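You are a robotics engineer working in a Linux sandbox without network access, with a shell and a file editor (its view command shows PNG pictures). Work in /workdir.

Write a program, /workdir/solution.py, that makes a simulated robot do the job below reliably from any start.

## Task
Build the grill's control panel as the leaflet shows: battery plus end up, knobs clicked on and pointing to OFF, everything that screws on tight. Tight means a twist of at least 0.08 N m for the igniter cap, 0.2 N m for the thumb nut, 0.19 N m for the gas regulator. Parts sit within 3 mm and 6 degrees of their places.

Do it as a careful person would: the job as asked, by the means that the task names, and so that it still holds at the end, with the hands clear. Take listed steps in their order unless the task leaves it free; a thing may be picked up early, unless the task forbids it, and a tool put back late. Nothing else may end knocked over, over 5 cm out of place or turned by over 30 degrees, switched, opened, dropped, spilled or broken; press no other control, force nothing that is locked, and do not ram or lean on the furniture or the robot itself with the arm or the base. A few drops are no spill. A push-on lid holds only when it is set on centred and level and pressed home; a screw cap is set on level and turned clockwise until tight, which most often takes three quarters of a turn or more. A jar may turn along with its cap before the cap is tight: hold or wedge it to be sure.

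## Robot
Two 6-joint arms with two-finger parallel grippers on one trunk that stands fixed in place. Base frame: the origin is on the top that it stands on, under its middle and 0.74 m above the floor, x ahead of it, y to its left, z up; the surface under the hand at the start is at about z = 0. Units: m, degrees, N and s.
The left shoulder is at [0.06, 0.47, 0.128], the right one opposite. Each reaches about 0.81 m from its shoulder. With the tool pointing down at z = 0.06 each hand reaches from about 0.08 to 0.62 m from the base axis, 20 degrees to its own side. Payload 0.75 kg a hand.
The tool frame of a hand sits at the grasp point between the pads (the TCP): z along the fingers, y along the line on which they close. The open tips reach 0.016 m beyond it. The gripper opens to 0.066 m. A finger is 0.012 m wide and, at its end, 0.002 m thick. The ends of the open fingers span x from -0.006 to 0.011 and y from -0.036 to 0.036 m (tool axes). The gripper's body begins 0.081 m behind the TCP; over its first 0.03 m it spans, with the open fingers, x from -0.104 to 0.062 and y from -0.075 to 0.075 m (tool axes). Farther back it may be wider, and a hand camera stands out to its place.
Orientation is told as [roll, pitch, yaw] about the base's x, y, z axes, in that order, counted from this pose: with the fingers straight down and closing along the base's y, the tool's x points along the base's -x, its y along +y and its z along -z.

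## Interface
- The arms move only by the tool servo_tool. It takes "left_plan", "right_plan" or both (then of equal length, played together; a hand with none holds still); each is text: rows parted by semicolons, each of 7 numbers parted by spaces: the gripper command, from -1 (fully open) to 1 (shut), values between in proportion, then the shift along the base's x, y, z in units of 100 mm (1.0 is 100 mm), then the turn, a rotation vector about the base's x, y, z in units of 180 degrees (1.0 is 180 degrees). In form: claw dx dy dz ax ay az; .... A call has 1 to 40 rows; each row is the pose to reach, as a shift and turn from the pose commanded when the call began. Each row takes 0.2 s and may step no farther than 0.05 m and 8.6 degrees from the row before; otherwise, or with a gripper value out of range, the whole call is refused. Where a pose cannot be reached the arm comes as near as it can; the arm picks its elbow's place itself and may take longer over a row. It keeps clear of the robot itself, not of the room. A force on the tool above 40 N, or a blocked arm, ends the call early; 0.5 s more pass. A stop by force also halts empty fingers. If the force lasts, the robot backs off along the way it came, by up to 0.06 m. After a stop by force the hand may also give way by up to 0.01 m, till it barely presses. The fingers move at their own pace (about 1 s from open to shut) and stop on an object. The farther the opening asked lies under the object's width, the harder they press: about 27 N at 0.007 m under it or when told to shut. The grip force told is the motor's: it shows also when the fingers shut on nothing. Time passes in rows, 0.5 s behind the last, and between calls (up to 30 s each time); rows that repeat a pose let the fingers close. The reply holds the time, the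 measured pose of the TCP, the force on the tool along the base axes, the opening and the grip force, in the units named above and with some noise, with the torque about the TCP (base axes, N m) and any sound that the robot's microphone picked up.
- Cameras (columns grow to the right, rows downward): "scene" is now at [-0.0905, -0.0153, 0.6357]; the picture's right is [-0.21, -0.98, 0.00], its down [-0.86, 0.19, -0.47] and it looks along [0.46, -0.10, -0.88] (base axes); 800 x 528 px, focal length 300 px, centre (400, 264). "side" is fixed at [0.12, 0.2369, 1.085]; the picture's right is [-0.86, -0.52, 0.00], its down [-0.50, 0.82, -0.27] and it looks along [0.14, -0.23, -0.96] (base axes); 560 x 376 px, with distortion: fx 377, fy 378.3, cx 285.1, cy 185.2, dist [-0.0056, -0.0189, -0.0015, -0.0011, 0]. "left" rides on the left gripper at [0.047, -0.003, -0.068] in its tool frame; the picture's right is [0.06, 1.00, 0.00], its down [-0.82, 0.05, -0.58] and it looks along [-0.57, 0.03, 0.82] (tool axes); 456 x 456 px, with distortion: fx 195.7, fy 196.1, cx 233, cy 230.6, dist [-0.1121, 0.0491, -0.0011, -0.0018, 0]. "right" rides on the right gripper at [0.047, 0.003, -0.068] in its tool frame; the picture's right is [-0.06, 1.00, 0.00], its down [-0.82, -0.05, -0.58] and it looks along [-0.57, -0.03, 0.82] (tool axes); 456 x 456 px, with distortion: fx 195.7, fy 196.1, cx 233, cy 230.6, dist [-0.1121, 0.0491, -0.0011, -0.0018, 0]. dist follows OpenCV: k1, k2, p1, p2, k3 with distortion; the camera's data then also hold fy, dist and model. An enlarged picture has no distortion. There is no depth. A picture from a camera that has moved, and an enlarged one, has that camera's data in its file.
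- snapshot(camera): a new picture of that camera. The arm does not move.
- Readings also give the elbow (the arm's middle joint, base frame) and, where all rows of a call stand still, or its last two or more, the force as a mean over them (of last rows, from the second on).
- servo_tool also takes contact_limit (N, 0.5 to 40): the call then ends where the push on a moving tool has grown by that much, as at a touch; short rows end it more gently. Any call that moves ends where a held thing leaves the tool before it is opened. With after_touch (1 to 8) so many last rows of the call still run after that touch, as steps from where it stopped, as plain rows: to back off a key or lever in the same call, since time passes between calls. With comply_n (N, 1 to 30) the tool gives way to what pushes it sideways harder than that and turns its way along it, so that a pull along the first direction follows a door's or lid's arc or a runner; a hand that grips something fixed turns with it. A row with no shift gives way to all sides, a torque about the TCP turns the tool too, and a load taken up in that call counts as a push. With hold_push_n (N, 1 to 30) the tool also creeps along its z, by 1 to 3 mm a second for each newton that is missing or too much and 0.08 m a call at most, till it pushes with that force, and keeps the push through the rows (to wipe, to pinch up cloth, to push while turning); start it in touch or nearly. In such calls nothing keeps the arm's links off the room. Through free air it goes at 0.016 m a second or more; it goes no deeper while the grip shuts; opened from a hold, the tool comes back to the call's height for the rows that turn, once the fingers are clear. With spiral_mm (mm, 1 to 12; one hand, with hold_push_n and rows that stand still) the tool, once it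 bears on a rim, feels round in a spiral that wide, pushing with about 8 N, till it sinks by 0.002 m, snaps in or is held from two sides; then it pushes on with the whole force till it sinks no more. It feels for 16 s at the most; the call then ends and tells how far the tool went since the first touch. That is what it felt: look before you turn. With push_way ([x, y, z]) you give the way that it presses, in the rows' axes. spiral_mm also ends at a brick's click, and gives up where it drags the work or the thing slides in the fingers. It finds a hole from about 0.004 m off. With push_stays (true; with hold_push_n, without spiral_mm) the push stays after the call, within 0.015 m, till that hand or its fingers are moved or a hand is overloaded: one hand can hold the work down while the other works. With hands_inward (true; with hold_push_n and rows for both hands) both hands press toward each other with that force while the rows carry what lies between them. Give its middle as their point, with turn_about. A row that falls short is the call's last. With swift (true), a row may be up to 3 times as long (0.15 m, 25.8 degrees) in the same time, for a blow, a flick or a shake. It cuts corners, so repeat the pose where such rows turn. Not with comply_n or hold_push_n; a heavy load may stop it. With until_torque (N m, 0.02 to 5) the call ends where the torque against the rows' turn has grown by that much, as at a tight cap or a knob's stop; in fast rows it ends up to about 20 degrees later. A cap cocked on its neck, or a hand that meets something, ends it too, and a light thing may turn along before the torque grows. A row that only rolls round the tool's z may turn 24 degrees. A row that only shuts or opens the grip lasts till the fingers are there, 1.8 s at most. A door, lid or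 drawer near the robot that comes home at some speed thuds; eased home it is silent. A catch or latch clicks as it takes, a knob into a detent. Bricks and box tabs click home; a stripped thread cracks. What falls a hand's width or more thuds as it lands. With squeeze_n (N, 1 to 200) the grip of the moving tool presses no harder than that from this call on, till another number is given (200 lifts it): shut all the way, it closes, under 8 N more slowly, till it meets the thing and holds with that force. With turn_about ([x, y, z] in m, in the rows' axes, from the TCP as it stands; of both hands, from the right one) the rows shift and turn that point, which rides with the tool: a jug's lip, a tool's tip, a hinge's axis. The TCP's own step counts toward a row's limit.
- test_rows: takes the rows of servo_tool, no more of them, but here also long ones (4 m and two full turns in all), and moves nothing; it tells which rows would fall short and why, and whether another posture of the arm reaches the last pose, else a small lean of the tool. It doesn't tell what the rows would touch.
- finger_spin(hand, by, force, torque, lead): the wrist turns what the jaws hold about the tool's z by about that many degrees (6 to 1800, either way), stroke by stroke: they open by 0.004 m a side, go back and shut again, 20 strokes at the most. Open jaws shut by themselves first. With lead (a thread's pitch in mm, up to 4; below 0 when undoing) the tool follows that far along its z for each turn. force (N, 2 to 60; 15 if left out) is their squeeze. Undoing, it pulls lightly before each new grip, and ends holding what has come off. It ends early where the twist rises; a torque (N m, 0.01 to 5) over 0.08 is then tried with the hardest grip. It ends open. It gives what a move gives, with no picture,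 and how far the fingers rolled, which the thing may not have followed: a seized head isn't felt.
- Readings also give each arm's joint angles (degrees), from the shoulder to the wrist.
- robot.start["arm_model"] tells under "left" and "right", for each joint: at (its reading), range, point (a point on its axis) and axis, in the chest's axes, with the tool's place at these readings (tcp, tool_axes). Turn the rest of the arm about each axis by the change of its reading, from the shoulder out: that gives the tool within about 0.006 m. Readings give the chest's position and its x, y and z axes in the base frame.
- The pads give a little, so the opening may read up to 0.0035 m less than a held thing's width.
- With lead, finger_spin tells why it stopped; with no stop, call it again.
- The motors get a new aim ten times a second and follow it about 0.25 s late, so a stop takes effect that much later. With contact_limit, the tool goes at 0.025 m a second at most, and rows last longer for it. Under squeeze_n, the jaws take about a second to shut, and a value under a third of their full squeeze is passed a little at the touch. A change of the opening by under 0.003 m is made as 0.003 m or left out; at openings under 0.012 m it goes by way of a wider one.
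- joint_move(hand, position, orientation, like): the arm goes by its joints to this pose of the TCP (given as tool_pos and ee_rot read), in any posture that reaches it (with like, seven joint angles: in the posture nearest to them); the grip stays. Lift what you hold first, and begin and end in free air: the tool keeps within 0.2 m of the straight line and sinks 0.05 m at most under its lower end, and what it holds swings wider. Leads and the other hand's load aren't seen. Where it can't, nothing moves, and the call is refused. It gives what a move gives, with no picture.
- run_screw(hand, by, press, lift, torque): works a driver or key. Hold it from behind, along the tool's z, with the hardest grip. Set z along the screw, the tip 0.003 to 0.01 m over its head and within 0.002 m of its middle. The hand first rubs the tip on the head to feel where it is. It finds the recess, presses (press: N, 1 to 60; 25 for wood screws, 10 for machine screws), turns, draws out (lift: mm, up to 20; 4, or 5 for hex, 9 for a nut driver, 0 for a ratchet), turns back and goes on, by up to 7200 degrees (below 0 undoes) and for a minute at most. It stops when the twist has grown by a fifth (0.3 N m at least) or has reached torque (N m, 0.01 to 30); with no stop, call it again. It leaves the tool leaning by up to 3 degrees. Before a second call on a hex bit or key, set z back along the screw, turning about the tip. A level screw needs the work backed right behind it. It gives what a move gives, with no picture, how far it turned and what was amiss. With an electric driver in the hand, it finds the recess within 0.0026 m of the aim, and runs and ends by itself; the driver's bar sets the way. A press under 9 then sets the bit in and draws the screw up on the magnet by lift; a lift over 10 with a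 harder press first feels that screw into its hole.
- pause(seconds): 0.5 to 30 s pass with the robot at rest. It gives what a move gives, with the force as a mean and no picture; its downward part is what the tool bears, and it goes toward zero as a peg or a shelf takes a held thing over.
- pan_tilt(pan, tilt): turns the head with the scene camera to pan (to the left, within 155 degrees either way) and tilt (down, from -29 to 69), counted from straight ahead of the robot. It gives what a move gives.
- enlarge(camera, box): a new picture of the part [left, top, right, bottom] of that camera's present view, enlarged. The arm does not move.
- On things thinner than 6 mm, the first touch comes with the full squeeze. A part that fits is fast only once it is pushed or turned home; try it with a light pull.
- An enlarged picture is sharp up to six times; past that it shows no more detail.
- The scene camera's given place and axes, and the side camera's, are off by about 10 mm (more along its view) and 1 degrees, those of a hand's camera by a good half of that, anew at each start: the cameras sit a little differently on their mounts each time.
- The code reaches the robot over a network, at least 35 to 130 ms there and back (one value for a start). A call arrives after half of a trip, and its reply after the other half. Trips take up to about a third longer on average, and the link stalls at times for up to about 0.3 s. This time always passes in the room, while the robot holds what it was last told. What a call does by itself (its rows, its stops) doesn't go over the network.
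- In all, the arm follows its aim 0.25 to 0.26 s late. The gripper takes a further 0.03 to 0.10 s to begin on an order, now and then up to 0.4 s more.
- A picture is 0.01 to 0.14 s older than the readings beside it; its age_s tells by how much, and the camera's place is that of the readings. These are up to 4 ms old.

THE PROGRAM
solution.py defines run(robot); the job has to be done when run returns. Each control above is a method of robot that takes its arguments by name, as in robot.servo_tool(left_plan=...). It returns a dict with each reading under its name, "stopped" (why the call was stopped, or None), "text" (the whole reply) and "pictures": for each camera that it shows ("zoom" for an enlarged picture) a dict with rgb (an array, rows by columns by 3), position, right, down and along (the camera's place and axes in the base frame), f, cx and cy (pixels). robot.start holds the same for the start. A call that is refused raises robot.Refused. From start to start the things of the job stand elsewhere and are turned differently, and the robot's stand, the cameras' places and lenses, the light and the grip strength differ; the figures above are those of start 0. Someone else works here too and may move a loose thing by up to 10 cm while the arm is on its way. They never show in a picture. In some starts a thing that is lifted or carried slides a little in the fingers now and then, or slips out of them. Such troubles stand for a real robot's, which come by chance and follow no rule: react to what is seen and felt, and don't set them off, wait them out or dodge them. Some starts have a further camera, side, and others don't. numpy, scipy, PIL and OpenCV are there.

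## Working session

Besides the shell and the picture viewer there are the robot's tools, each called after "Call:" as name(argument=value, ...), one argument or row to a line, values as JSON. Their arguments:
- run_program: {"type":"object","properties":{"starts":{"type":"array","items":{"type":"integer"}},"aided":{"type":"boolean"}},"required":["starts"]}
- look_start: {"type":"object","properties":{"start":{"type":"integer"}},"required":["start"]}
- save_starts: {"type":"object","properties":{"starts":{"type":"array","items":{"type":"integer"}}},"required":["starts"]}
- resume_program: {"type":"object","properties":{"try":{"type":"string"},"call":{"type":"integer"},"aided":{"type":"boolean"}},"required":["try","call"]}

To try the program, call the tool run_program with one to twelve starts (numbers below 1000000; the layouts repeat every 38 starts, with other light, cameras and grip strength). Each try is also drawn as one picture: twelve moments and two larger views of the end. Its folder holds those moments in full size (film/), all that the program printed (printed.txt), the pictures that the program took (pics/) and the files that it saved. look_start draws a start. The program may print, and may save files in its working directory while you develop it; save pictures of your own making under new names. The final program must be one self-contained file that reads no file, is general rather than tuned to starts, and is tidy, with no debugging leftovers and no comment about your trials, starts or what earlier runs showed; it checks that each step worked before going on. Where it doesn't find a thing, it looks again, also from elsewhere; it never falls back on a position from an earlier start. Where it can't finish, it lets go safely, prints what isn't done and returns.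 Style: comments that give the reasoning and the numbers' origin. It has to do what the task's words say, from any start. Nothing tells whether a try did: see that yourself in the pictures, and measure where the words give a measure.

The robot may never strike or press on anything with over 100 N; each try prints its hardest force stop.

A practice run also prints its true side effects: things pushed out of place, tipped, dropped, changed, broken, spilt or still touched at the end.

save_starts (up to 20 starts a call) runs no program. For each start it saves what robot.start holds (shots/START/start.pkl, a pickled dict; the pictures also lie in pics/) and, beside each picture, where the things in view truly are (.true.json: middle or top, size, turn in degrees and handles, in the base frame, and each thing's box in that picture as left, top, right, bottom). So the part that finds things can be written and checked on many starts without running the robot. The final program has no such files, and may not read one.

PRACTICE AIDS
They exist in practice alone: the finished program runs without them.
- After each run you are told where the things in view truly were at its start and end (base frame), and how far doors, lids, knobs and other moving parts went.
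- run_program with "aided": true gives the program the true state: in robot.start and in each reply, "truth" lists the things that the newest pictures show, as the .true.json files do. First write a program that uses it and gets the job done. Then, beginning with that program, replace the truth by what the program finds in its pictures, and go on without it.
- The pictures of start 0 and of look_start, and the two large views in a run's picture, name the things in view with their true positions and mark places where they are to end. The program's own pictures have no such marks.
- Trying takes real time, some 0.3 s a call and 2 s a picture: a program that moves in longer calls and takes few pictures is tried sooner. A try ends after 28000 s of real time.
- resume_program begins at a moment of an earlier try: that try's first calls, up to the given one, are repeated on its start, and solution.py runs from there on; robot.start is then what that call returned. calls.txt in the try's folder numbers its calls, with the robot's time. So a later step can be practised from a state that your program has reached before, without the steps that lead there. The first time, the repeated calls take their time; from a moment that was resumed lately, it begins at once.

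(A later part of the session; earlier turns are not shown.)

```bash
cd /workdir && cat src/p5_survey.py src/p6_plan.py
```

```text
# ---------------------------------------------------------------------------------------------
# Finding the loose things
# ---------------------------------------------------------------------------------------------

TABLE = corners((-30, 640), (-640, 640), [0])       # as much of the top as the arms can reach

# The ranges of View.tint for each paint, counted from the table's tint, as measured on the parts.
PAINTS = {"brass": ((0.3, 0.1, -9), (9, 9, 9)), "red": ((0.15, -9, -9), (9, -0.2, 9)),
          "blue": ((-9, -0.25, -9), (-0.38, 0.02, 0)), "green": ((-0.6, 0.05, -9), (0.2, 9, -0.2)),
          "black": ((-0.45, -0.13, -9), (0.15, 0.07, -0.5)), "white": ((-0.5, -0.17, -0.35), (0, 0.05, 9)),
          "steel": ((-0.5, -0.13, -0.9), (0.15, 0.06, 9)), "wood": ((0.2, -0.06, -1.3), (1.0, 0.17, 9))}


def paint_match(view, shape, T, wood, others=()):
    """How well the colours in the picture agree with the shape's (0 to 1); each paint counts alike."""
    points, normals = shape.faces[:, :3], shape.faces[:, 3:]
    index = np.flatnonzero((unit(carry(inv(T), view.camera[:3, 3]) - points) * normals).sum(1) > 0.3)
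    index = index[view.unhidden(shape, T, points[index], others)]
    u, v = np.round(view.project(carry(T, points[index]))).astype(int).T
    tint, paint = view.tint[v, u] - wood, np.array(shape.paint)[index]
    shares = [in_paint(tint[paint == name], name).mean() for name in PAINTS if (paint == name).sum() >= 4]
    return float(np.mean(shares)) if shares else 0.0


def in_paint(tint, name):
    low, high = PAINTS[name]
    return ((tint > low) & (tint < high)).all(-1)


def table_mask(view):
    u, v = np.meshgrid(*map(np.arange, view.size))
    ground = view.at_height(np.dstack([u, v]), 0)
    ahead = (ground - view.camera[:3, 3]) @ view.camera[:3, 2] > 0
    return ahead & ((ground > TABLE.min(0)) & (ground < TABLE.max(0)))[..., :2].all(-1)


def blobs(view, wood, covered, least, keen):
    """Patches of the table, largest first, that are not wood and that nothing known covers."""
    tint = (view.tint - wood) * keen
    odd = ((np.abs(tint[..., 0]) > 0.15) | (np.abs(tint[..., 1]) > 0.09) | (tint[..., 2] < -0.85)) & ~covered
    scale = view.f / length(view.at_height(view.size / 2, 0) - view.camera[:3, 3])
    # The gaps between the planks are under 3 mm wide.
    odd = cv2.morphologyEx(odd.astype(np.uint8), cv2.MORPH_OPEN, np.ones((int(3 * scale) + 2,) * 2))
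    count, labels, stats, _ = cv2.connectedComponentsWithStats(odd)
    order = 1 + np.argsort(-stats[1:, cv2.CC_STAT_AREA])
    return [labels == k for k in order if stats[k, cv2.CC_STAT_AREA] > least * scale ** 2]


def likeness(view, blob, shape, found, wood, others):
    """How well a fit explains a blob, from 0 to 1: by its edges, its colours and its extent."""
    covers = (view.silhouette(shape, found.T, 1.5) & blob).sum() / blob.sum()
    return found.support * paint_match(view, shape, found.T, wood, others) * covers ** 0.3


def identify(view, blob, wood, others):
    """The upright thing that best explains a blob, with its likeness."""
    pixels = np.argwhere(blob)[:, ::-1]
    ground = view.at_height(pixels, 10)
    axis = np.linalg.eigh(np.cov(ground[:, :2].T))[1][:, 1]
    long = np.ptp(ground[:, :2] @ axis) > 170
    results = []
    for kind in [PANEL] if long else [each for each in LEAFLET_ORDER + [STAND] if each is not PANEL]:
        at = view.at_height(pixels.mean(0), kind.height / 2) * (1, 1, 0)
        if long:
            turns = [np.degrees(np.arctan2(axis[1], axis[0])) + np.arange(-6, 7, 2) + end for end in (0, 180)]
        else:
            turns = np.array_split(np.arange(0, kind.period or 1, 15), max(1, kind.period // 90))
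        for yaws in turns:
            found = locate(kind.shape, [pose(at, Z * yaw) for yaw in yaws], view, 12 + kind.radius / 3,
                           (10, 10, 1.5, 0.7, 0.7, 10), others, tries=1)
            results.append((likeness(view, blob, kind.shape, found, wood, others), Thing(kind, found.T)))
    return max(results, key=lambda each: each[0])


def merit(view, shape, found, wood, others):
    """Compares fits in one picture: each edge found speaks for a pose, each one missed against it.
    Left alone, the parts lie flat, on their sides or (the knob) at 120 degrees."""
    natural = min(abs(tilt_of(found.T) - tilt) for tilt in (0, 90, 120, 180)) < 6
    return ((2 * found.support - 1) * np.sqrt(found.count * paint_match(view, shape, found.T, wood, others))
            * (1 if natural else 0.75))


def recognise(kind, at, view, reach, wood, others, raised=False):
    """The best fit of a part whose middle is within reach of a point, however it lies:
    on the table, or if it is raised, at about that point's height."""
    fits = []
    for tilt in range(0, 181, 15):
        flat = tilt % 180 == 0
        guesses = [pose(at * (1, 1, 0), Z * yaw) @ kind.lying(euler("YZ", (tilt, spin)))
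                   for spin in range(0, 1 if flat else kind.period or 1, 45)
                   for yaw in range(0, kind.period or 1 if flat else 360, 15)]
        guesses = [shifted(T, raised * (at - carry(T, Z * kind.height / 2))) for T in guesses]
        found = sorted((search(kind.shape, T, view, reach) for T in guesses), key=lambda each: -each[0])
        give = 0.7 if flat else 4
        spread = (10, 10, 5 if raised else 1.5, give, give, 10)
        fits += [fit(kind.shape, T, [view], spread, others, (22, 15, 10, 7, 5, 3, 2))
                 for _, T in found[:6 if tilt % 30 == 0 else 3]]
    fits = sorted(fits, key=lambda each: -each.support)[:15]
    return max(fits, key=lambda each: merit(view, kind.shape, each, wood, others))


class Survey:
    """Takes stock of the table: each patch that nothing known explains is looked at closely."""

    def __init__(self, bench):
        self.bench = bench

    def missing(self):
        """The kinds of which fewer are known than the leaflet asks for."""
        known = [thing.kind for thing in self.bench.loose + self.bench.mounted]
        return [kind for kind in LEAFLET_ORDER if known.count(kind) < len(kind.seats)]

    def covered(self, view):
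        """Pixels that are off the table or show something known."""
        shapes = self.bench.scenery() + [(arm.body(), pose()) for arm in self.bench.arms]
        return ~table_mask(view) | np.any([view.silhouette(shape, T, 5) for shape, T in shapes], axis=0)

    def wood(self, view):
        """The table's tint in a picture."""
        bare = ~self.covered(view)
        return np.median(view.tint[bare if bare.mean() > 0.02 else ~bare], axis=0)

    def others(self, but=None):
        return [arm.fingers() for arm in self.bench.arms] + [(shape, T, 1) for shape, T in self.bench.scenery(but)]

    def admit(self, thing):
        new = all(length(thing.middle - other.middle) > 12 for other in self.bench.loose)
        self.bench.loose += [thing] * new
        return new

    def scan(self, look, view, wood, least, keen=1):
        """Takes in what stands upright in a picture; returns a close picture and a blob of each other patch."""
        done, riddles = np.zeros(view.rgb.shape[:2], bool), []
        for _ in range(25):
            left = blobs(view, wood, self.covered(view) | done, least, keen)
            if not left:
                break
            ground = view.at_height(np.argwhere(left[0])[:, ::-1], 10)
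            close = look(corners(*zip(ground.min(0) - 35, ground.max(0) + 35)))
            u, v = np.clip(close.project(ground), 0, close.size - 1).astype(int).T
            found = blobs(close, wood, self.covered(close), 40, keen)
            blob = max(found, key=lambda each: each[v, u].sum(), default=None)
            if blob is not None and blob[v, u].any():
                # Parts that stand reach a likeness of 0.65 and more, fallen ones 0.45 at most.
                score, thing = identify(close, blob, wood, self.others())
                if score < (0.6 if thing.kind.waist else 0.42):
                    riddles.append((close, blob))
                elif self.admit(thing) and (view.silhouette(thing.kind.shape, thing.T, 5) & left[0]).any():
                    continue
            done |= left[0]
        return riddles

    def solve(self, riddles, wood, tried):
        """Tries each missing part, lying any way, on the few thickest patches that have its colours.
        The thin ones are shadows along the edges of known things."""
        answers = []
        for kind in [each for each in self.missing() if each.waist]:
            patches = []
            for view, blob in riddles:
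                painted = np.any([in_paint(view.tint - wood, name) for name in set(kind.shape.paint)], axis=0) & blob
                if painted.sum() > 0.25 * blob.sum():
                    at = view.at_height(np.argwhere(painted)[:, ::-1].mean(0), 10)
                    pixel = length(at - view.camera[:3, 3]) / view.f
                    patches.append((pixel * cv2.distanceTransform(blob.astype(np.uint8), cv2.DIST_L2, 3).max(), at, view, blob))
            for _, at, view, blob in sorted(patches, key=lambda each: -each[0])[:6]:
                if all(other is not kind or length(at - there) > 6 for other, there in tried):
                    tried.append((kind, at))
                    found = recognise(kind, at, view, 20, wood, self.others())
                    answers.append((likeness(view, blob, kind.shape, found, wood, self.others()), Thing(kind, found.T)))
        for score, thing in sorted(answers, key=lambda each: -each[0]):
            if score > 0.45 and thing.kind in self.missing():
                self.admit(thing)

    def comb(self, look, views, wood):
        """Goes through pictures: again while parts are missing, since one may have run into another's
        patch, and then with keener eyes, since grey steel differs little from pale wood."""
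        tried = []
        for keen in (1, 1, 1.7, 1.7):
            known = len(self.bench.loose)
            self.solve([riddle for view in views for riddle in self.scan(look, view, wood, 70, keen)], wood, tried)
            if not self.missing() or keen > 1 and len(self.bench.loose) == known:
                break

    def run(self):
        """Looks over the whole table with the head's camera. Only parts that lie on the work are kept."""
        bench, head = self.bench, self.bench.head
        bench.loose = [thing for thing in bench.loose if thing.raised]
        wide = head.look(TABLE * (1, 0.8, 1))
        wood = self.wood(wide)
        # The panel is taken from the wide picture, where it lies whole; small things need closer ones.
        self.scan(head.look, wide, wood, 6000)
        tiles = itertools.product((-640, -320, 0, 320), (-30, 305))
        self.comb(head.look, [head.look(corners((x, x + 335), (y, y + 320), (0, 30)), 0) for y, x in tiles], wood)


# ---------------------------------------------------------------------------------------------
# Planning: which hand, which grip, and by which way
# ---------------------------------------------------------------------------------------------

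TRAVEL_HEIGHT = 115.0       # the finished work is under 100 mm high
RELAY = 60.0                # a grip that costs more is weighed against setting the part down between
TILTS = range(-45, 46, 5)
PAD, TIPS = (3, 0, 11), [(-2, 0, 16), (8, 0, 16)]       # the middle and the end of the pads, in the tool's frame

# The part is taken at pose start and brought to pose end, which is its seat if the plan is final.
Plan = collections.namedtuple("Plan", "cost grip start end final")
NO_PLAN = Plan(np.inf, None, None, None, False)


def cheapest(plans):
    return min(plans, key=lambda plan: plan.cost, default=NO_PLAN)


class Grip:
    """How a hand takes a part. G: the tool's pose in the part's frame; clear: the rise that takes the fingers off it."""

    def __init__(self, arm, G, width, clear, cost, spare=20):
        self.arm, self.G, self.width, self.clear, self.cost = arm, G, width, clear, cost
        self.opening = min(width + spare, OPEN)


def standing_grip(arm, kind, tilt, yaw, width, tip, cost=0):
    turn = hand_pose((0, 0, 0), yaw, tilt)
    # The middle of the pads lies off the roll axis; a part that is to spin belongs on the axis.
    pad = carry(turn, (1, 0, 11) if kind.torque and not tilt else PAD)
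    G = shifted(turn, (-pad[0], -pad[1], tip - carry(turn, TIPS)[:, 2].min()))
    return Grip(arm, G, width, kind.height - tip + 8, cost + tilt ** 2 / 40)


def clearance(cloud, T, shapes):
    """How near the shapes, given in the frame T, come to the cloud's points."""
    least = 30.0
    for shape in shapes:
        box = carry(T, shape.bounds(least))
        near = np.all([(axis > low) & (axis < high) for axis, low, high in zip(cloud.T, box.min(0), box.max(0))], 0)
        if near.any():
            least = min(least, shape.distance(carry(inv(T), cloud[near])).min())
    return least


def lowest_point(T, shapes):
    return min(carry(T, np.vstack(shape.hulls))[:, 2].min() for shape in shapes)


def over_table(T, opening):
    """The room under the hand's body, less 5 mm for the arm's faults; none if the fingers would dig in."""
    heights = [carry(T, hull)[:, 2].min() for hull in hand_shape(round(opening)).hulls]
    return min(heights[4:]) - 5 if min(heights[:4]) > -1.5 else 0


def strain(arm, poses, rise):
    """A cost for working near the joints' limits, at the poses and on the way down to them."""
    leeway = np.minimum(arm.leeway(poses), arm.leeway(pose(Z * rise) @ poses))
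    room = arm.base_room(poses)
    return np.where((leeway > 2) & (room > -20), 60 / np.maximum(leeway, 2) + np.maximum(0, 12 - room) ** 2 / 15, np.inf)


class Planner:
    def __init__(self, bench):
        self.bench = bench

    def cloud(self, but=None):
        return np.asfortranarray(np.vstack([carry(T, shape.cloud) for shape, T in self.bench.scenery(but)]))

    def best_turn(self, grip, parts, rise, opening, cloud):
        """Of a part's like poses, the one at which the hand works with most ease: (cost, pose)."""
        tools = parts @ grip.G
        strains = strain(grip.arm, tools, rise)
        hand = hand_shape(round(opening))
        best = np.inf, None
        for k in np.argsort(strains):
            if strains[k] >= best[0]:
                break
            if any(length(gap(tools[k], T) / (15, 15, 200, 3, 3, 3)) < 1 for T in grip.arm.refused):
                continue
            room = min(over_table(tools[k], opening),
                       *(clearance(cloud, shifted(tools[k], Z * up), [hand]) for up in (0, rise)))
            if room > 1 and strains[k] + 40 / room < best[0]:
                best = strains[k] + 40 / room, parts[k]
        return best

    def plan(self, thing, seat):
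        """The next move for a part: to its seat if that can be done at once, else to a better place or pose."""
        cloud, tilt = self.cloud(but=thing), tilt_of(thing.T)
        best = self.mounting(thing, seat, cloud) if tilt < 30 else NO_PLAN
        if tilt > 8 or best.grip is None:
            best = cheapest([best, self.righting(thing, cloud)])
        return best if best.grip else self.righting(thing, cloud, rolls=(-36, -24, -12, 12, 24, 36))

    def mounting(self, thing, seat, cloud):
        kind, starts, ends, plans = thing.kind, {}, {}, []
        grips = [(tilt, standing_grip(arm, kind, tilt, *way))
                 for tilt in TILTS for arm in self.bench.arms for way in kind.grips]
        for tilt, grip in sorted(grips, key=lambda each: each[1].cost):
            if cheapest(plans).cost < min(2 * grip.cost + 8, RELAY):
                break
            start = self.best_turn(grip, thing.T @ kind.turns, grip.clear, grip.opening, cloud)
            end = (np.inf, None) if kind.torque and tilt else self.best_turn(
                grip, self.bench.manifold @ seat @ kind.turns, kind.mouth + 10, grip.width + 10, cloud)
            plans.append(Plan(2 * grip.cost + start[0] + end[0], grip, start[1], end[1], True))
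            for options, (cost, T) in ((starts, start), (ends, end)):
                if cost + grip.cost < options.get((grip.arm, tilt), [np.inf])[0]:
                    options[grip.arm, tilt] = cost + grip.cost, grip, T
        if cheapest(plans).cost > RELAY and starts and ends:
            plans += self.relays(kind, list(starts.values()), list(ends.values()), cloud)
        return cheapest(plan for plan in plans if np.isfinite(plan.cost))

    def free_spots(self, points, cloud):
        """Poses all over the table (spots by turns), and the room that they leave around the given points."""
        floor = np.full((160, 280), 255, np.uint8)      # 5 mm cells
        origin = np.array([-50, -700])
        cells = np.round((cloud[cloud[:, 2] < TRAVEL_HEIGHT, :2] - origin) / 5).astype(int)
        floor[tuple(np.clip(cells, 0, np.array(floor.shape) - 1).T)] = 0
        free = 5 * cv2.distanceTransform(floor, cv2.DIST_L2, 5)
        spots = np.array([pose((x, y, 0)) for x in range(140, 541, 20) for y in range(-420, 421, 20)])
        spots = spots[:, None] @ np.array([pose(turn=Z * yaw) for yaw in ALL_ROUND])
        foot = points[::len(points) // 80 + 1, :2]
        cells = np.round((spots[..., :2, :2] @ foot.T + spots[..., :2, 3:] - origin[:, None]) / 5).astype(int)
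        return spots, free[np.clip(cells[..., 0, :], 0, 159), np.clip(cells[..., 1, :], 0, 279)].min(-1)

    def relays(self, kind, starts, ends, cloud):
        """Plans that set the part down on a free place, from where another grip can mount it."""
        spots, room = self.free_spots(kind.shape.cloud, cloud)
        usable = room > 10
        if not usable.any():
            return []
        choices = []
        for options in (starts, ends):
            costs = np.full((len(options), *usable.shape), np.inf)
            for row, (cost, grip, _) in zip(costs, options):
                row[usable] = cost + grip.cost + strain(grip.arm, spots[usable] @ grip.G, grip.clear)
            choices.append(costs if kind.period else costs.min(2, keepdims=True))
        bound = choices[0].min(0) + choices[1].min(0) + 400 / np.maximum(room if kind.period else room[:, :1], 1)
        plans = []
        for spot, yaw in zip(*np.unravel_index(np.argsort(bound, axis=None)[:40], bound.shape)):
            legs = []
            for options, costs in zip((starts, ends), choices):
                cost, grip, T = options[np.argmin(costs[:, spot, yaw])]
                ease, there = self.best_turn(grip, spots[spot, yaw] @ kind.turns, grip.clear, grip.opening, cloud)
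                legs.append((cost + grip.cost + ease, grip, T, there))
            if np.isfinite(bound[spot, yaw]):
                plans.append(Plan(legs[0][0] + legs[1][0] + 400 / room[spot, yaw], *legs[0][1:], False))
        return plans

    def berth(self, kind, grip, R, cloud):
        """A free place to set a part down, turned like R but for its heading, where the hand can also
        take it again: from above if it settles on its foot, else leaning toward its top. (cost, pose)."""
        T = kind.lying(R)
        spots, room = self.free_spots(carry(T, kind.shape.cloud), cloud)
        spots, room = spots[room > 10], room[room > 10]
        lean, heading = 45 * (tilt_of(T) > kind.steady + 10), np.degrees(np.arctan2(T[1, 2], T[0, 2]))
        again = [hand_pose(Z * 25, heading, lean), hand_pose(Z * 25, heading + 180, -lean)]
        costs = np.min([strain(grip.arm, spots @ tool, 50) for tool in again], axis=0) + 1500 / room
        order = np.argsort(costs + strain(grip.arm, spots @ T @ grip.G, grip.clear))
        options = [(np.inf, None)]
        for k in order[:30]:
            ease, there = self.best_turn(grip, (spots[k] @ T)[None], grip.clear, grip.opening, cloud)
            options.append((costs[k] + ease, there))
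        return min(options, key=lambda each: each[0])

    def waist_grips(self, thing, rolls):
        """Grips square to a part's axis, however it lies: (G, spare opening, cost, lean, the level line to turn it about)."""
        kind, T = thing.kind, thing.T
        width, height = kind.waist
        axis, floor = T[:3, 2], carry(T, kind.skin)[:, 2].min()
        heading = np.degrees(np.arctan2(axis[1], axis[0]))
        headings = ALL_ROUND if abs(axis[2]) > 0.99 else (heading, heading + 180)
        for heading, lean, roll, spare in itertools.product(headings, range(-60, 61, 3), rolls, (20, 9)):
            level = hand_pose((0, 0, 0), heading, lean)
            tool = pose(turn=axis * roll) @ level
            tool = shifted(tool, carry(T, Z * height) - carry(tool, PAD))
            # The pads are 10 mm wide, so they may sit up to 5 mm high to keep off the table.
            opening = min(width + spare, OPEN)
            lift = max(0, floor + 1.5 - carry(tool, np.vstack(hand_shape(round(opening)).hulls[:4]))[:, 2].min())
            if lift < 5 and over_table(shifted(tool, Z * lift), opening) > 1:
                cost = (lean ** 2 + 4 * roll ** 2) / 80 + 25 * (spare < 20)
                yield inv(T) @ shifted(tool, Z * lift), spare, cost, lean, level[:3, 1]

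    def righting(self, thing, cloud, rolls=(0,)):
        """Takes a part by its waist, the hand leaning one way, and sets it down leaning the other way.
        That turns it by up to 90 degrees: onto its foot, or from its head onto its side."""
        kind, T, plans = thing.kind, thing.T, []
        for G, spare, cost, lean, line in self.waist_grips(thing, rolls) if kind.waist else ():
            tilt = np.degrees(np.arctan2(np.cross(Z, T[:3, 2]) @ line, T[2, 2]))
            goals = [(share * kind.steady, 25 * share ** 2) for share in (-1, -0.5, 0, 0.5, 1)]
            goals += [(goal, 100 + 2 * (abs(goal) - 90)) for goal in (-96, -90, 90, 96) if abs(tilt) > 110]
            goals += [(tilt, 400)]      # merely carried to where it is easier to turn
            for goal, extra in goals:
                turn = wrap(goal - tilt)
                R = pose(turn=line * turn) @ T
                if abs(lean + turn) <= 60 and over_table(kind.lying(R) @ G, kind.waist[0] + 10) > 1:
                    grips = [Grip(arm, G, kind.waist[0], max(kind.height, 2 * kind.radius), 0, spare) for arm in self.bench.arms]
                    plans += [Plan(cost + extra + (lean + turn) ** 2 / 80, grip, T, R, False) for grip in grips]
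        taken = []
        for plan in sorted(plans, key=lambda each: each.cost):
            if plan.cost > cheapest(taken).cost + 20:
                break
            ease, _ = self.best_turn(plan.grip, T[None], plan.grip.clear, plan.grip.opening, cloud)
            room = over_table(kind.lying(plan.end) @ plan.grip.G, kind.waist[0] + 10)
            taken.append(plan._replace(cost=plan.cost + ease + 40 / room))
        for plan in sorted(taken, key=lambda each: each.cost)[:8]:
            cost, there = self.berth(kind, plan.grip, plan.end, cloud) if np.isfinite(plan.cost) else (np.inf, None)
            if np.isfinite(cost):
                return plan._replace(cost=plan.cost + cost + RELAY, end=there)
        return NO_PLAN

    def rise(self, arm, T, shapes):
        """Poses from T straight up to the travel height. Near full stretch the joints' friction
        reads as a large force, so the arm is eased back from its limits on the way."""
        poses = [T]
        while lowest_point(poses[-1], shapes) < TRAVEL_HEIGHT:
            poses.append(arm.within_reach(shifted(T, Z * 4 * len(poses)), min(2 + 0.6 * len(poses), 10)))
        return poses

    def route(self, arm, start, goal, load=None, but=None):
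        """Joint readings that lead up, over and down to the goal, clear of everything."""
        shapes = [hand_shape(round(arm.width))] + ([load] if load else [])
        up, down = self.rise(arm, start, shapes), self.rise(arm, goal, shapes)[::-1]
        ends = arm.joints(np.array([up[-1], down[0]]))
        # Where the direct way is not clear, the hand turns over the open middle of its own side.
        inward = np.sign(-arm.shoulder[1])
        middle = [arm.place((45 * inward, 0, 90, 0, 90, roll)) for roll in ends[:, 5]]
        middle = [pose(T[:3, 3] * (1, 1, 0) + 220 * Z, T[:3, :3]) for T in middle]
        cloud, routes = self.cloud(but), []
        for vias in ([], middle[:1], middle[1:], middle):
            stops = [up[-1], *vias, down[0]]
            over = np.vstack([arm.sweep(a, b) for a, b in zip(stops, stops[1:])])
            poses = arm.place(over[::2] + arm.error)
            room = min(min(clearance(cloud, T, shapes), lowest_point(T, shapes) - 80) for T in poses)
            routes.append((room, over))
            if room > 14:
                break
        room, over = max(routes, key=lambda each: each[0])
        if room < 2:
            raise Setback(f"there is no clear way for the {arm.side} arm")
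        return np.vstack([arm.readings_for(np.array(up)), over, arm.readings_for(np.array(down))])
```

```bash
cd /workdir && grep -h "test_rows" runs/03[5-9]*/log.txt runs/04*/log.txt | cut -c1-420 | sort | uniq -c | sort -rn | head -30; ls runs | tail -20; cat dev/cfg.json
```

```text
      1 [996]   ! test_rows {}  {'right hand would fall short': 'row 21, 22, 23, 24, 25, 26, 27, 28, 29, 30 (row 21: joint 6 at its end (1 is at the shoulder); short by 0.005 m and 175.0 degrees; another posture of '}
      1 [994]   ! test_rows {}  {'right hand would fall short': 'row 22, 23, 24, 25, 26, 27, 28, 29, 30 (row 22: joint 6 at its end (1 is at the shoulder); short by 0.005 m and 169.0 degrees; another posture of the '}
      1 [992]   ! test_rows {}  {'right hand would fall short': 'row 20, 21, 22, 23, 24, 25, 26, 27, 28, 29, 30 (row 20: joint 6 at its end (1 is at the shoulder); short by 0.004 m and 167.0 degrees; another posture'}
      1 [990]   ! test_rows {}  {'right hand would fall short': 'row 19, 20, 21, 22, 23, 24, 25, 26, 27, 28, 29, 30 (row 19: joint 6 at its end (1 is at the shoulder); short by 0.003 m and 160.0 degrees; another pos'}
      1 [988]   ! test_rows {}  {'right hand would fall short': 'row 22, 23, 24, 25, 26, 27, 28, 29, 30 (row 22: joint 6 at its end (1 is at the shoulder); short by 0.004 m and 160.0 degrees; another posture of the '}
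      1 [986]   ! test_rows {}  {'right hand would fall short': 'row 24, 25, 26, 27, 28, 29, 30 (row 24: joint 6 at its end (1 is at the shoulder); short by 0.004 m and 172.0 degrees; another posture of the arm reac'}
      1 [984]   ! test_rows {}  {'right hand would fall short': 'row 23, 24, 25, 26, 27, 28, 29, 30 (row 23: joint 6 at its end (1 is at the shoulder); short by 0.003 m and 163.0 degrees; another posture of the arm '}
      1 [982]   ! test_rows {}  {'right hand would fall short': 'row 23, 24, 25, 26, 27, 28, 29, 30 (row 23: joint 6 at its end (1 is at the shoulder); short by 0.005 m and 169.0 degrees; another posture of the arm '}
      1 [980]   ! test_rows {}  {'right hand would fall short': 'row 24, 25, 26, 27, 28, 29, 30 (row 24: joint 6 at its end (1 is at the shoulder); short by 0.005 m and 174.0 degrees; another posture of the arm reac'}
      1 [978]   ! test_rows {}  {'right hand would fall short': 'row 24, 25, 26, 27, 28, 29, 30 (row 24: joint 6 at its end (1 is at the shoulder); short by 0.004 m and 166.0 degrees; another posture of the arm reac'}
      1 [976]   ! test_rows {}  {'right hand would fall short': 'row 20, 21, 22, 23, 24, 25, 26, 27, 28, 29, 30 (row 20: joint 6 at its end (1 is at the shoulder); short by 0.004 m and 177.0 degrees; another posture'}
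      1 [974]   ! test_rows {}  {'right hand would fall short': 'row 23, 24, 25, 26, 27, 28, 29, 30 (row 23: joint 6 at its end (1 is at the shoulder); short by 0.004 m and 169.0 degrees; another posture of the arm '}
      1 [972]   ! test_rows {}  {'right hand would fall short': 'row 24, 25, 26, 27, 28, 29, 30 (row 24: joint 6 at its end (1 is at the shoulder); short by 0.005 m and 173.0 degrees; another posture of the arm reac'}
      1 [970]   ! test_rows {}  {'right hand would fall short': 'row 23, 24, 25, 26, 27, 28, 29, 30 (row 23: joint 6 at its end (1 is at the shoulder); short by 0.004 m and 161.0 degrees; another posture of the arm '}
      1 [968]   ! test_rows {}  {'right hand would fall short': 'row 20, 21, 22, 23, 24, 25, 26, 27, 28, 29, 30 (row 20: joint 6 at its end (1 is at the shoulder); short by 0.003 m and 168.0 degrees; another posture'}
      1 [966]   ! test_rows {}  {'right hand would fall short': 'row 22, 23, 24, 25, 26, 27, 28, 29, 30 (row 22: joint 6 at its end (1 is at the shoulder); short by 0.004 m and 159.0 degrees; another posture of the '}
      1 [964]   ! test_rows {}  {'right hand would fall short': 'row 22, 23, 24, 25, 26, 27, 28, 29, 30 (row 22: joint 6 at its end (1 is at the shoulder); short by 0.003 m and 168.0 degrees; another posture of the '}
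      1 [962]   ! test_rows {}  {'right hand would fall short': 'row 23, 24, 25, 26, 27, 28, 29, 30 (row 23: joint 6 at its end (1 is at the shoulder); short by 0.004 m and 171.0 degrees; another posture of the arm '}
      1 [962]   ! test_rows {}  {'right hand would fall short': 'row 17, 18, 19, 20, 21, 22, 23, 24, 25, 26, 27, 28, 29, 30 (row 17: joint 6 at its end (1 is at the shoulder); short by 0.006 m and 142.0 degrees; ano'}
      1 [961]   ! test_rows {}  {'right hand would fall short': 'row 19, 20, 21, 22, 23, 24, 25, 26, 27, 28, 29, 30 (row 19: joint 6 at its end (1 is at the shoulder); short by 0.002 m and 145.0 degrees; another pos'}
      1 [960]   ! test_rows {}  {'right hand would fall short': 'row 23, 24, 25, 26, 27, 28, 29, 30 (row 23: joint 6 at its end (1 is at the shoulder); short by 0.003 m and 171.0 degrees; another posture of the arm '}
      1 [959]   ! test_rows {}  {'right hand would fall short': 'row 17, 18, 19, 20, 21, 22, 23, 24, 25, 26, 27, 28, 29, 30 (row 17: joint 6 at its end (1 is at the shoulder); short by 0.006 m and 141.0 degrees; ano'}
      1 [958]   ! test_rows {}  {'right hand would fall short': 'row 23, 24, 25, 26, 27, 28, 29, 30 (row 23: joint 6 at its end (1 is at the shoulder); short by 0.007 m and 142.0 degrees; another posture of the arm '}
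      1 [958]   ! test_rows {}  {'right hand would fall short': 'row 22, 23, 24, 25, 26, 27, 28, 29, 30 (row 22: joint 6 at its end (1 is at the shoulder); short by 0.003 m and 168.0 degrees; another posture of the '}
      1 [957]   ! test_rows {}  {'right hand would fall short': 'row 27, 28, 29, 30 (row 27: joint 6 at its end (1 is at the shoulder); short by 0.006 m and 149.0 degrees; another posture of the arm reaches the last'}
      1 [955]   ! test_rows {}  {'right hand would fall short': 'row 19, 20, 21, 22, 23, 24, 25, 26, 27, 28, 29, 30 (row 19: joint 6 at its end (1 is at the shoulder); short by 0.002 m and 147.0 degrees; another pos'}
      1 [953]   ! test_rows {}  {'right hand would fall short': 'row 27, 28, 29, 30 (row 27: joint 6 at its end (1 is at the shoulder); short by 0.005 m and 150.0 degrees; another posture of the arm reaches the last'}
      1 [951]   ! test_rows {}  {'right hand would fall short': 'row 23, 24, 25, 26, 27, 28, 29, 30 (row 23: joint 6 at its end (1 is at the shoulder); short by 0.007 m and 140.0 degrees; another posture of the arm '}
      1 [950]   ! test_rows {}  {'right hand would fall short': 'row 27, 28, 29, 30 (row 27: joint 6 at its end (1 is at the shoulder); short by 0.006 m and 149.0 degrees; another posture of the arm reaches the last'}
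      1 [948]   ! test_rows {}  {'right hand would fall short': 'row 19, 20, 21, 22, 23, 24, 25, 26, 27, 28, 29, 30 (row 19: joint 6 at its end (1 is at the shoulder); short by 0.002 m and 148.0 degrees; another pos'}
037_start9
038_start0
038_start3
039_start0
039_start3
040_start10
040_start11
040_start12
040_start13
040_start14
040_start15
041_start0
041_start1
041_start16
041_start17
041_start18
041_start19
041_start3
041_start5
041_start7
{"resume":"/workdir/runs/035_start9/state0.pkl","resurvey":true}
```

```bash
cd /workdir && cat src/p1_shape.py
```

```text
# ---------------------------------------------------------------------------------------------
# Shapes: what a thing looks like from any side
# ---------------------------------------------------------------------------------------------

class Shape:
    """A rigid thing made of convex solids and turned profiles, kept as points along its edges
    (to fit it to a picture), points on its faces (for its colours) and planes (for what it hides)."""

    def __init__(self, step=1.5):
        self.step = step
        self.edges = np.zeros((0, 13))      # point, direction, normals of both faces, rounding
        self.walls = np.zeros((0, 16))      # point on the axis, axes (3 x 3), radius, normal (r, z), side
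        self.faces = np.zeros((0, 6))       # point, normal
        self.paint = []                     # colour name of each face point
        self.solids = []                    # planes of each convex solid
        self.hulls = []                     # and its corners

    def _along(self, a, b, step=None):
        n = int(length(b - a) / (step or self.step) + 0.731)
        return a + (b - a) * ((np.arange(n) + 0.5) / max(n, 1))[:, None]

    def _edge(self, p, t, n1, n2, rounding=0.0):
        rows = np.empty((len(p), 13))
        rows[:, :3], rows[:, 3:6], rows[:, 6:9], rows[:, 9:12], rows[:, 12] = p, t, n1, n2, rounding
        self.edges = np.vstack([self.edges, rows])

    def _face(self, p, n, paint):
        self.faces = np.vstack([self.faces, np.hstack([p, np.broadcast_to(n, p.shape)])])
        self.paint += [paint] * len(p)

    def block(self, corners):
        """A convex solid that hides what is behind it and shows no edges of its own."""
        planes = ConvexHull(corners).equations
        self.solids.append(planes[np.sort(np.unique(planes.round(3) + 0.0, axis=0, return_index=True)[1])])
        self.hulls.append(np.asarray(corners, float))
        return self.solids[-1]

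    def solid(self, corners, paint, rounding=0.0):
        """The convex hull of the corners, grown by the rounding."""
        corners = np.array(corners, float)
        planes = self.block(corners)
        on = np.abs(corners @ planes[:, :3].T + planes[:, 3]) < 0.02
        for i, j in itertools.combinations(range(len(corners)), 2):
            sides = planes[on[i] & on[j], :3]
            if len(sides) == 2 and sides[0] @ sides[1] < 0.95:
                sides = sides[np.argsort(sides @ (1.0, 2.1, 4.3))]
                self._edge(self._along(corners[i], corners[j]), unit(corners[j] - corners[i]), *sides, rounding)
        for plane, ring in zip(planes, on.T):
            n, rim = plane[:3], corners[ring]
            u = unit(rim[1] - rim[0])
            uv = np.array([u, np.cross(n, u)])
            flat = (rim - rim[0]) @ uv.T
            grid = [self._along(lo[None], hi[None], 2 * self.step)[:, 0] for lo, hi in zip(flat.min(0), flat.max(0))]
            p = rim[0] + np.reshape(list(itertools.product(*grid)), (-1, 2)) @ uv
            self._face(p[(p @ planes[:, :3].T + planes[:, 3]).max(1) < 0.05] + n * rounding, n, paint)
        planes[:, 3] -= 0.7 * rounding
        return self

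    def box(self, xs, ys, zs, paint, rounding=0.0):
        spans = [(min(s) + rounding, max(s) - rounding) for s in (xs, ys, zs)]
        return self.solid(list(itertools.product(*spans)), paint, rounding)

    def turned(self, profile, paint, at=(0, 0, 0), axis=Z, hides=True):
        """A profile of (radius, height) points, listed up the outside, turned about an axis."""
        profile = np.array(profile, float)
        frame = pose(at, swing(Z, axis))
        R = frame[:3, :3]
        way = unit(np.diff(profile, axis=0))
        normals = np.c_[way[:, 1], -way[:, 0]]

        def ring(radius, step):
            a = np.linspace(0, 2 * np.pi, max(8, int(2 * np.pi * radius / step)), endpoint=False)
            return np.c_[np.cos(a), np.sin(a), 0 * a]

        for (r, h), before, after in zip(profile[1:-1], normals[:-1], normals[1:]):
            out = ring(r, self.step)
            self._edge(carry(frame, out * r + Z * h), np.cross(Z, out) @ R.T,
                       *[(out * n[0] + Z * n[1]) @ R.T for n in (before, after)])
        paints = [paint] * len(way) if isinstance(paint, str) else paint
        for a, b, n, name in zip(profile[:-1], profile[1:], normals, paints):
            for r, h in self._along(a, b, 2 * self.step):
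                out = ring(r, 2 * self.step)
                self._face(carry(frame, out * r + Z * h), (out * n[0] + Z * n[1]) @ R.T, name)
            if n[0] > 0.05:
                rows = [np.r_[carry(frame, Z * h), R.T.ravel(), r, n, side]
                        for r, h in self._along(a, b) for side in (-1, 1)]
                self.walls = np.vstack([self.walls] + rows)
                if hides:
                    out = ring(2.0, 1.0)
                    self.block(carry(frame, np.vstack([out * r + Z * h for r, h in (a, b)])))
        return self

    def line(self, points, normal):
        """A drawn outline that shows from the normal's side."""
        points = np.array(points, float)
        for a, b in zip(points[:-1], points[1:]):
            self._edge(self._along(a, b), unit(b - a), normal, normal)
        return self

    def stripe(self, xs, ys, z, paint, edges=True):
        """A stripe on a top face."""
        (x0, x1), (y0, y1) = xs, ys
        inset = (x1 - x0 > y1 - y0) * np.array([0, (y1 - y0) / 2, 0]) + (x1 - x0 <= y1 - y0) * X * (x1 - x0) / 2
        self._face(self._along((x0, y0, z) + inset, (x1, y1, z) - inset), Z, paint)
        return self.line([(x0, y0, z), (x1, y0, z), (x1, y1, z), (x0, y1, z), (x0, y0, z)], Z) if edges else self

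    def add(self, other, T):
        """Takes in another shape that stands at pose T."""
        def placed(rows, vectors):
            rows = rows.copy()
            for k in range(0, 3 * vectors, 3):
                rows[:, k:k + 3] = rows[:, k:k + 3] @ T[:3, :3].T + (T[:3, 3] if k == 0 else 0)
            return rows

        self.edges = np.vstack([self.edges, placed(other.edges, 4)])
        self.walls = np.vstack([self.walls, placed(other.walls, 4)])
        self.faces = np.vstack([self.faces, placed(other.faces, 2)])
        self.hulls = self.hulls + [carry(T, hull) for hull in other.hulls]
        self.paint = self.paint + other.paint
        self.solids = self.solids + [planes @ inv(T) for planes in other.solids]
        return self

    def bounds(self, margin=0.0):
        """The corners of the box around it."""
        points = np.vstack(self.hulls)
        return corners(*zip(points.min(0) - margin, points.max(0) + margin))

    def cloud(self):
        """Points all over it, about 5 mm apart."""
        points = np.vstack(self.hulls + [self.edges[:, :3], self.faces[:, :3]])
        return points[np.unique(np.round(points / 5), axis=0, return_index=True)[1]]

    def distance(self, points):
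        """How far each point lies outside, at the least."""
        return np.min([(planes[:, :3] @ points.T + planes[:, 3:]).max(0) for planes in self.solids], axis=0)

    def outline(self, eye):
        """Points and directions of the edges that face an eye, and which of them these are."""
        p, t, n1, n2, rounding = np.split(self.edges, [3, 6, 9, 12], axis=1)
        to_eye = unit(eye - p)
        f1, f2 = (n1 * to_eye).sum(1), (n2 * to_eye).sum(1)
        # A rounded edge shows where its surface turns away from the eye, or else at its middle.
        limb = unit(np.cross(t, to_eye))
        limb *= np.sign((limb * (n1 + n2)).sum(1))[:, None]
        crease = np.minimum(f1, f2) > 0
        p = p + rounding * np.where(crease[:, None], unit(n1 + n2), limb)
        shows = (np.maximum(f1, f2) > 0) & ~(crease & (rounding[:, 0] > 0.9))
        # A turned wall shows where it is seen edge on.
        centre, ex, ey, ez, r, nr, nz, side = np.split(self.walls, [3, 6, 9, 12, 13, 14, 15], axis=1)
        cx, cy, cz = (((eye - centre) * e).sum(1, keepdims=True) for e in (ex, ey, ez))
        cosine = (r - nz * cz / nr) / np.maximum(np.hypot(cx, cy), 1e-6)
        a = np.arctan2(cy, cx) + side * np.arccos(np.clip(cosine, -1, 1))
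        out = np.cos(a) * ex + np.sin(a) * ey
        return (np.vstack([p, centre + r * out]), np.vstack([t, nr * ez - nz * out]),
                np.r_[shows, np.abs(cosine[:, 0]) < 0.98])

    def hides(self, eye, points, margin=-0.25):
        """Which points lie behind one of the solids, these grown by the margin."""
        hidden = np.zeros(len(points), bool)
        rays = (points - eye).T
        for planes in self.solids:
            height = (planes[:, :3] @ eye + planes[:, 3] - margin)[:, None]
            rate = planes[:, :3] @ rays
            cut = -height / np.where(rate == 0, 1e-9, rate)
            enter = np.where(rate < 0, cut, 0).max(0)
            leave = np.where(rate >= 0, cut, 1).min(0)
            hidden |= enter < leave
        return hidden


# ---------------------------------------------------------------------------------------------
# Pictures, and fitting a shape to them
# ---------------------------------------------------------------------------------------------

SHRINK = 3      # searches run on a grid this many pixels wide
FAN = np.radians(np.arange(0, 180, 15))


class View:
    """An enlarged (hence undistorted) picture with its camera's pose."""

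    def __init__(self, picture, camera):
        self.rgb = np.asarray(picture["rgb"])
        self.smooth = cv2.GaussianBlur(self.rgb.astype(np.float32), (0, 0), 0.9)
        self.camera = camera
        self.f = float(picture["f"])
        self.centre = np.array([picture["cx"], picture["cy"]], float) - 0.5
        self.size = np.array(self.rgb.shape[1::-1])

    def edge_field(self):
        """The direction of the edge at each place of a coarse grid, as a vector at twice its angle."""
        small = cv2.resize(self.smooth, None, fx=1 / SHRINK, fy=1 / SHRINK, interpolation=cv2.INTER_AREA)
        gx, gy = (cv2.Sobel(small, cv2.CV_32F, *d) / 8 for d in ((1, 0), (0, 1)))
        strength = (gx * gx + gy * gy).sum(2) + 40.0
        return np.dstack([(gx * gx - gy * gy).sum(2), 2 * (gx * gy).sum(2)]) / strength[..., None]

    def tint(self):
        """Red over blue, green over both, and brightness, as logarithms: a colour cast only shifts them."""
        r, g, b = np.moveaxis(np.log(self.smooth + 6), -1, 0)
        return np.dstack([r - b, g - (r + b) / 2, (r + g + b) / 3])

    def project(self, points):
        p = carry(inv(self.camera), points)
        return self.centre + self.f * p[..., :2] / np.maximum(p[..., 2:], 1.0)

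    def at_height(self, pixels, z):
        rays = (np.asarray(pixels) - self.centre) / self.f @ self.camera[:3, :2].T + self.camera[:3, 2]
        return self.camera[:3, 3] + rays * (z - self.camera[2, 3]) / rays[..., 2:]

    def silhouette(self, shape, T, margin=0.0):
        """The pixels that a shape at pose T covers, grown by a margin in millimetres."""
        mask = np.zeros(self.rgb.shape[:2], np.uint8)
        for hull in shape.hulls:
            points = carry(T, hull)
            depth = carry(inv(self.camera), points)[:, 2]
            if depth.min() > 20:
                rim = cv2.convexHull(np.round(np.clip(self.project(points), -2e4, 2e4)).astype(np.int32))
                cv2.fillConvexPoly(mask, rim, 1)
                cv2.polylines(mask, [rim], True, 1, 1 + int(2 * margin * self.f / depth.mean()))
        return mask > 0

    def covers(self, pixels, border=2):
        return ((pixels > border) & (pixels < self.size - 1 - border)).all(-1)

    def unhidden(self, shape, T, points, others):
        """Which points of a shape at pose T are in the picture and behind nothing."""
        eye = self.camera[:3, 3]
        world = carry(T, points)
        index = np.flatnonzero(self.covers(self.project(world)))
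        index = index[~shape.hides(carry(inv(T), eye), points[index])]
        for other, where, margin in others:
            back = inv(where)
            index = index[~other.hides(carry(back, eye), carry(back, world[index]), margin)]
        return index

    def outline(self, shape, T, others=()):
        """The visible edge points of a shape at pose T, and their directions, in its own frame."""
        p, t, shows = shape.outline(carry(inv(T), self.camera[:3, 3]))
        index = np.flatnonzero(shows)
        index = index[self.unhidden(shape, T, p[index], others)]
        return p[index], t[index], index

    def across(self, T, p, t):
        """Pixels of edge points, and the direction across the edge at each."""
        pixels = self.project(carry(T, p))
        along = unit(self.project(carry(T, p + 0.1 * t)) - pixels)
        return pixels, np.c_[-along[:, 1], along[:, 0]]

    def find_edges(self, pixels, normals, reach):
        """For each pixel, how far along its normal a colour step lies, and how clear it is (0 to 1)."""
        steps = np.arange(-int(reach) - 3, int(reach) + 4, dtype=float)
        line = pixels[:, None] + steps[:, None] * normals[:, None]
        profile = 0
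        for aside in (-2, 0, 2):
            grid = (line + aside * normals[:, None, ::-1] * (1, -1)).astype(np.float32)
            profile = profile + cv2.remap(self.smooth, grid, None, cv2.INTER_LINEAR, borderMode=cv2.BORDER_REPLICATE)
        slope = np.linalg.norm(profile[:, 2:] - profile[:, :-2], axis=2) / 6
        before, here, after = slope[:, :-2], slope[:, 1:-1], slope[:, 2:]
        offset = steps[2:-2] + np.clip(0.5 * (before - after) / np.minimum(before - 2 * here + after, -1e-6), -0.5, 0.5)
        # Grain gives slopes of about 1.5 grey levels a pixel; true edges give 5 to 100.
        clear = np.where((here >= before) & (here > after), here ** 2 / (here ** 2 + 30.0), 0) * (here > 2.0)
        best = np.argmax(clear * here ** 0.3 * np.exp(-(offset / reach) ** 2), axis=1)
        rows = np.arange(len(pixels))
        return offset[rows, best], clear[rows, best]


class Fit:
    """A fitted pose; support is the share of the count of expected edge points that were found at it."""

    def __init__(self, T, support, count):
        self.T, self.support, self.count = T, support, count


def fit(shape, T, views, spread, others=(), reaches=(12, 8, 5, 3, 2.5, 2), expected=None):
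    """Moves a shape from pose T until its edges lie on those of the pictures (Gauss-Newton).
    spread tells how far each shift and turn, in the outer axes, may lie from the expected pose."""
    expected = T if expected is None else expected
    prior = np.diag(1 / np.square(np.array(spread, float)))
    for reach in reaches:
        rows, misses, weights, ways = [], [], [], []
        for view, part in zip(views, shape if isinstance(shape, list) else itertools.repeat(shape)):
            p, t, _ = view.outline(part, T, others)
            if len(p) == 0:
                continue
            pixels, normals = view.across(T, p, t)
            offset, clear = view.find_edges(pixels, normals, reach)
            world = carry(T, p)
            q = carry(inv(view.camera), world)
            pull = np.c_[normals, -(normals * q[:, :2]).sum(1) / q[:, 2]] * view.f / q[:, 2:]
            pull = pull @ view.camera[:3, :3].T
            rows.append(np.c_[pull, np.radians(np.cross(world - T[:3, 3], pull))])
            misses.append(offset)
            weights.append(clear)
            ways.append(normals)
        if not rows:
            return Fit(T, 0.0, 0)
        J, miss, clear = np.vstack(rows), np.concatenate(misses), np.concatenate(weights)
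        step, drift = np.zeros(6), gap(expected, T)
        for scale in np.geomspace(reach, max(reach / 4, 0.8), 5):
            # Neighbouring points err alike, so each counts as if it were good to about 2 pixels.
            weight = clear / (1 + ((miss - J @ step) / scale) ** 2) ** 2 / 4
            information = J.T @ (J * weight[:, None]) + prior
            step = np.linalg.solve(information, J.T @ (weight * miss) - prior @ drift)
        T = moved(T, step)
    found = np.minimum(2 * clear, 1) * (np.abs(miss - J @ step) < 1.6)
    # Edges that are found in one direction alone are the gaps between the planks.
    facing = np.square(np.vstack(ways) @ [np.cos(FAN), np.sin(FAN)]) ** 2
    weakest = ((found @ facing + 2 * found.mean()) / (facing.sum(0) + 2)).min()
    return Fit(T, float(min(found.mean(), 2.5 * weakest)), len(found))


def search(shape, T, view, reach, others=()):
    """Slides a shape's outline over a picture, by up to reach millimetres. Returns how well the
    edge directions agree at the best place (0 to 1), and the pose moved there."""
    p, t, _ = view.outline(shape, T, others)
    if len(p) < 10:
        return 0.0, T
    pixels, n = view.across(T, p, t)
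    middle = carry(T, p.mean(0))
    cells = np.round((pixels + 0.5) / SHRINK - 0.5).astype(int)
    low, high = cells.min(0), cells.max(0) + 1
    pad = int(min(reach * view.f / length(middle - view.camera[:3, 3]), 400) / SHRINK) + 1
    pattern = np.zeros((*(high - low)[::-1], 2), np.float32)
    np.add.at(pattern, tuple((cells - low).T[::-1]), np.c_[n[:, 0] ** 2 - n[:, 1] ** 2, 2 * n[:, 0] * n[:, 1]])
    field = np.pad(view.edge_field, ((pad, pad + 1), (pad, pad + 1), (0, 0)))
    score = cv2.matchTemplate(field[low[1]:high[1] + 2 * pad, low[0]:high[0] + 2 * pad], pattern, cv2.TM_CCORR)
    _, best, _, at = cv2.minMaxLoc(score)
    there = view.at_height(view.project(middle) + (np.array(at) - pad) * SHRINK, middle[2])
    return best / len(p), shifted(T, there - middle)


def locate(shape, guesses, view, reach, spread, others=(), tries=3):
    """The best fit near any of the guessed poses."""
    found = sorted((search(shape, T, view, reach, others) for T in guesses), key=lambda each: -each[0])
    # A far shift changes the perspective, so the search is made once more from where it ended.
    starts = [search(shape, T, view, reach / 4, others)[1] for _, T in found[:tries]]
    return max((fit(shape, T, [view], spread, others) for T in starts), key=lambda each: each.support)
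```

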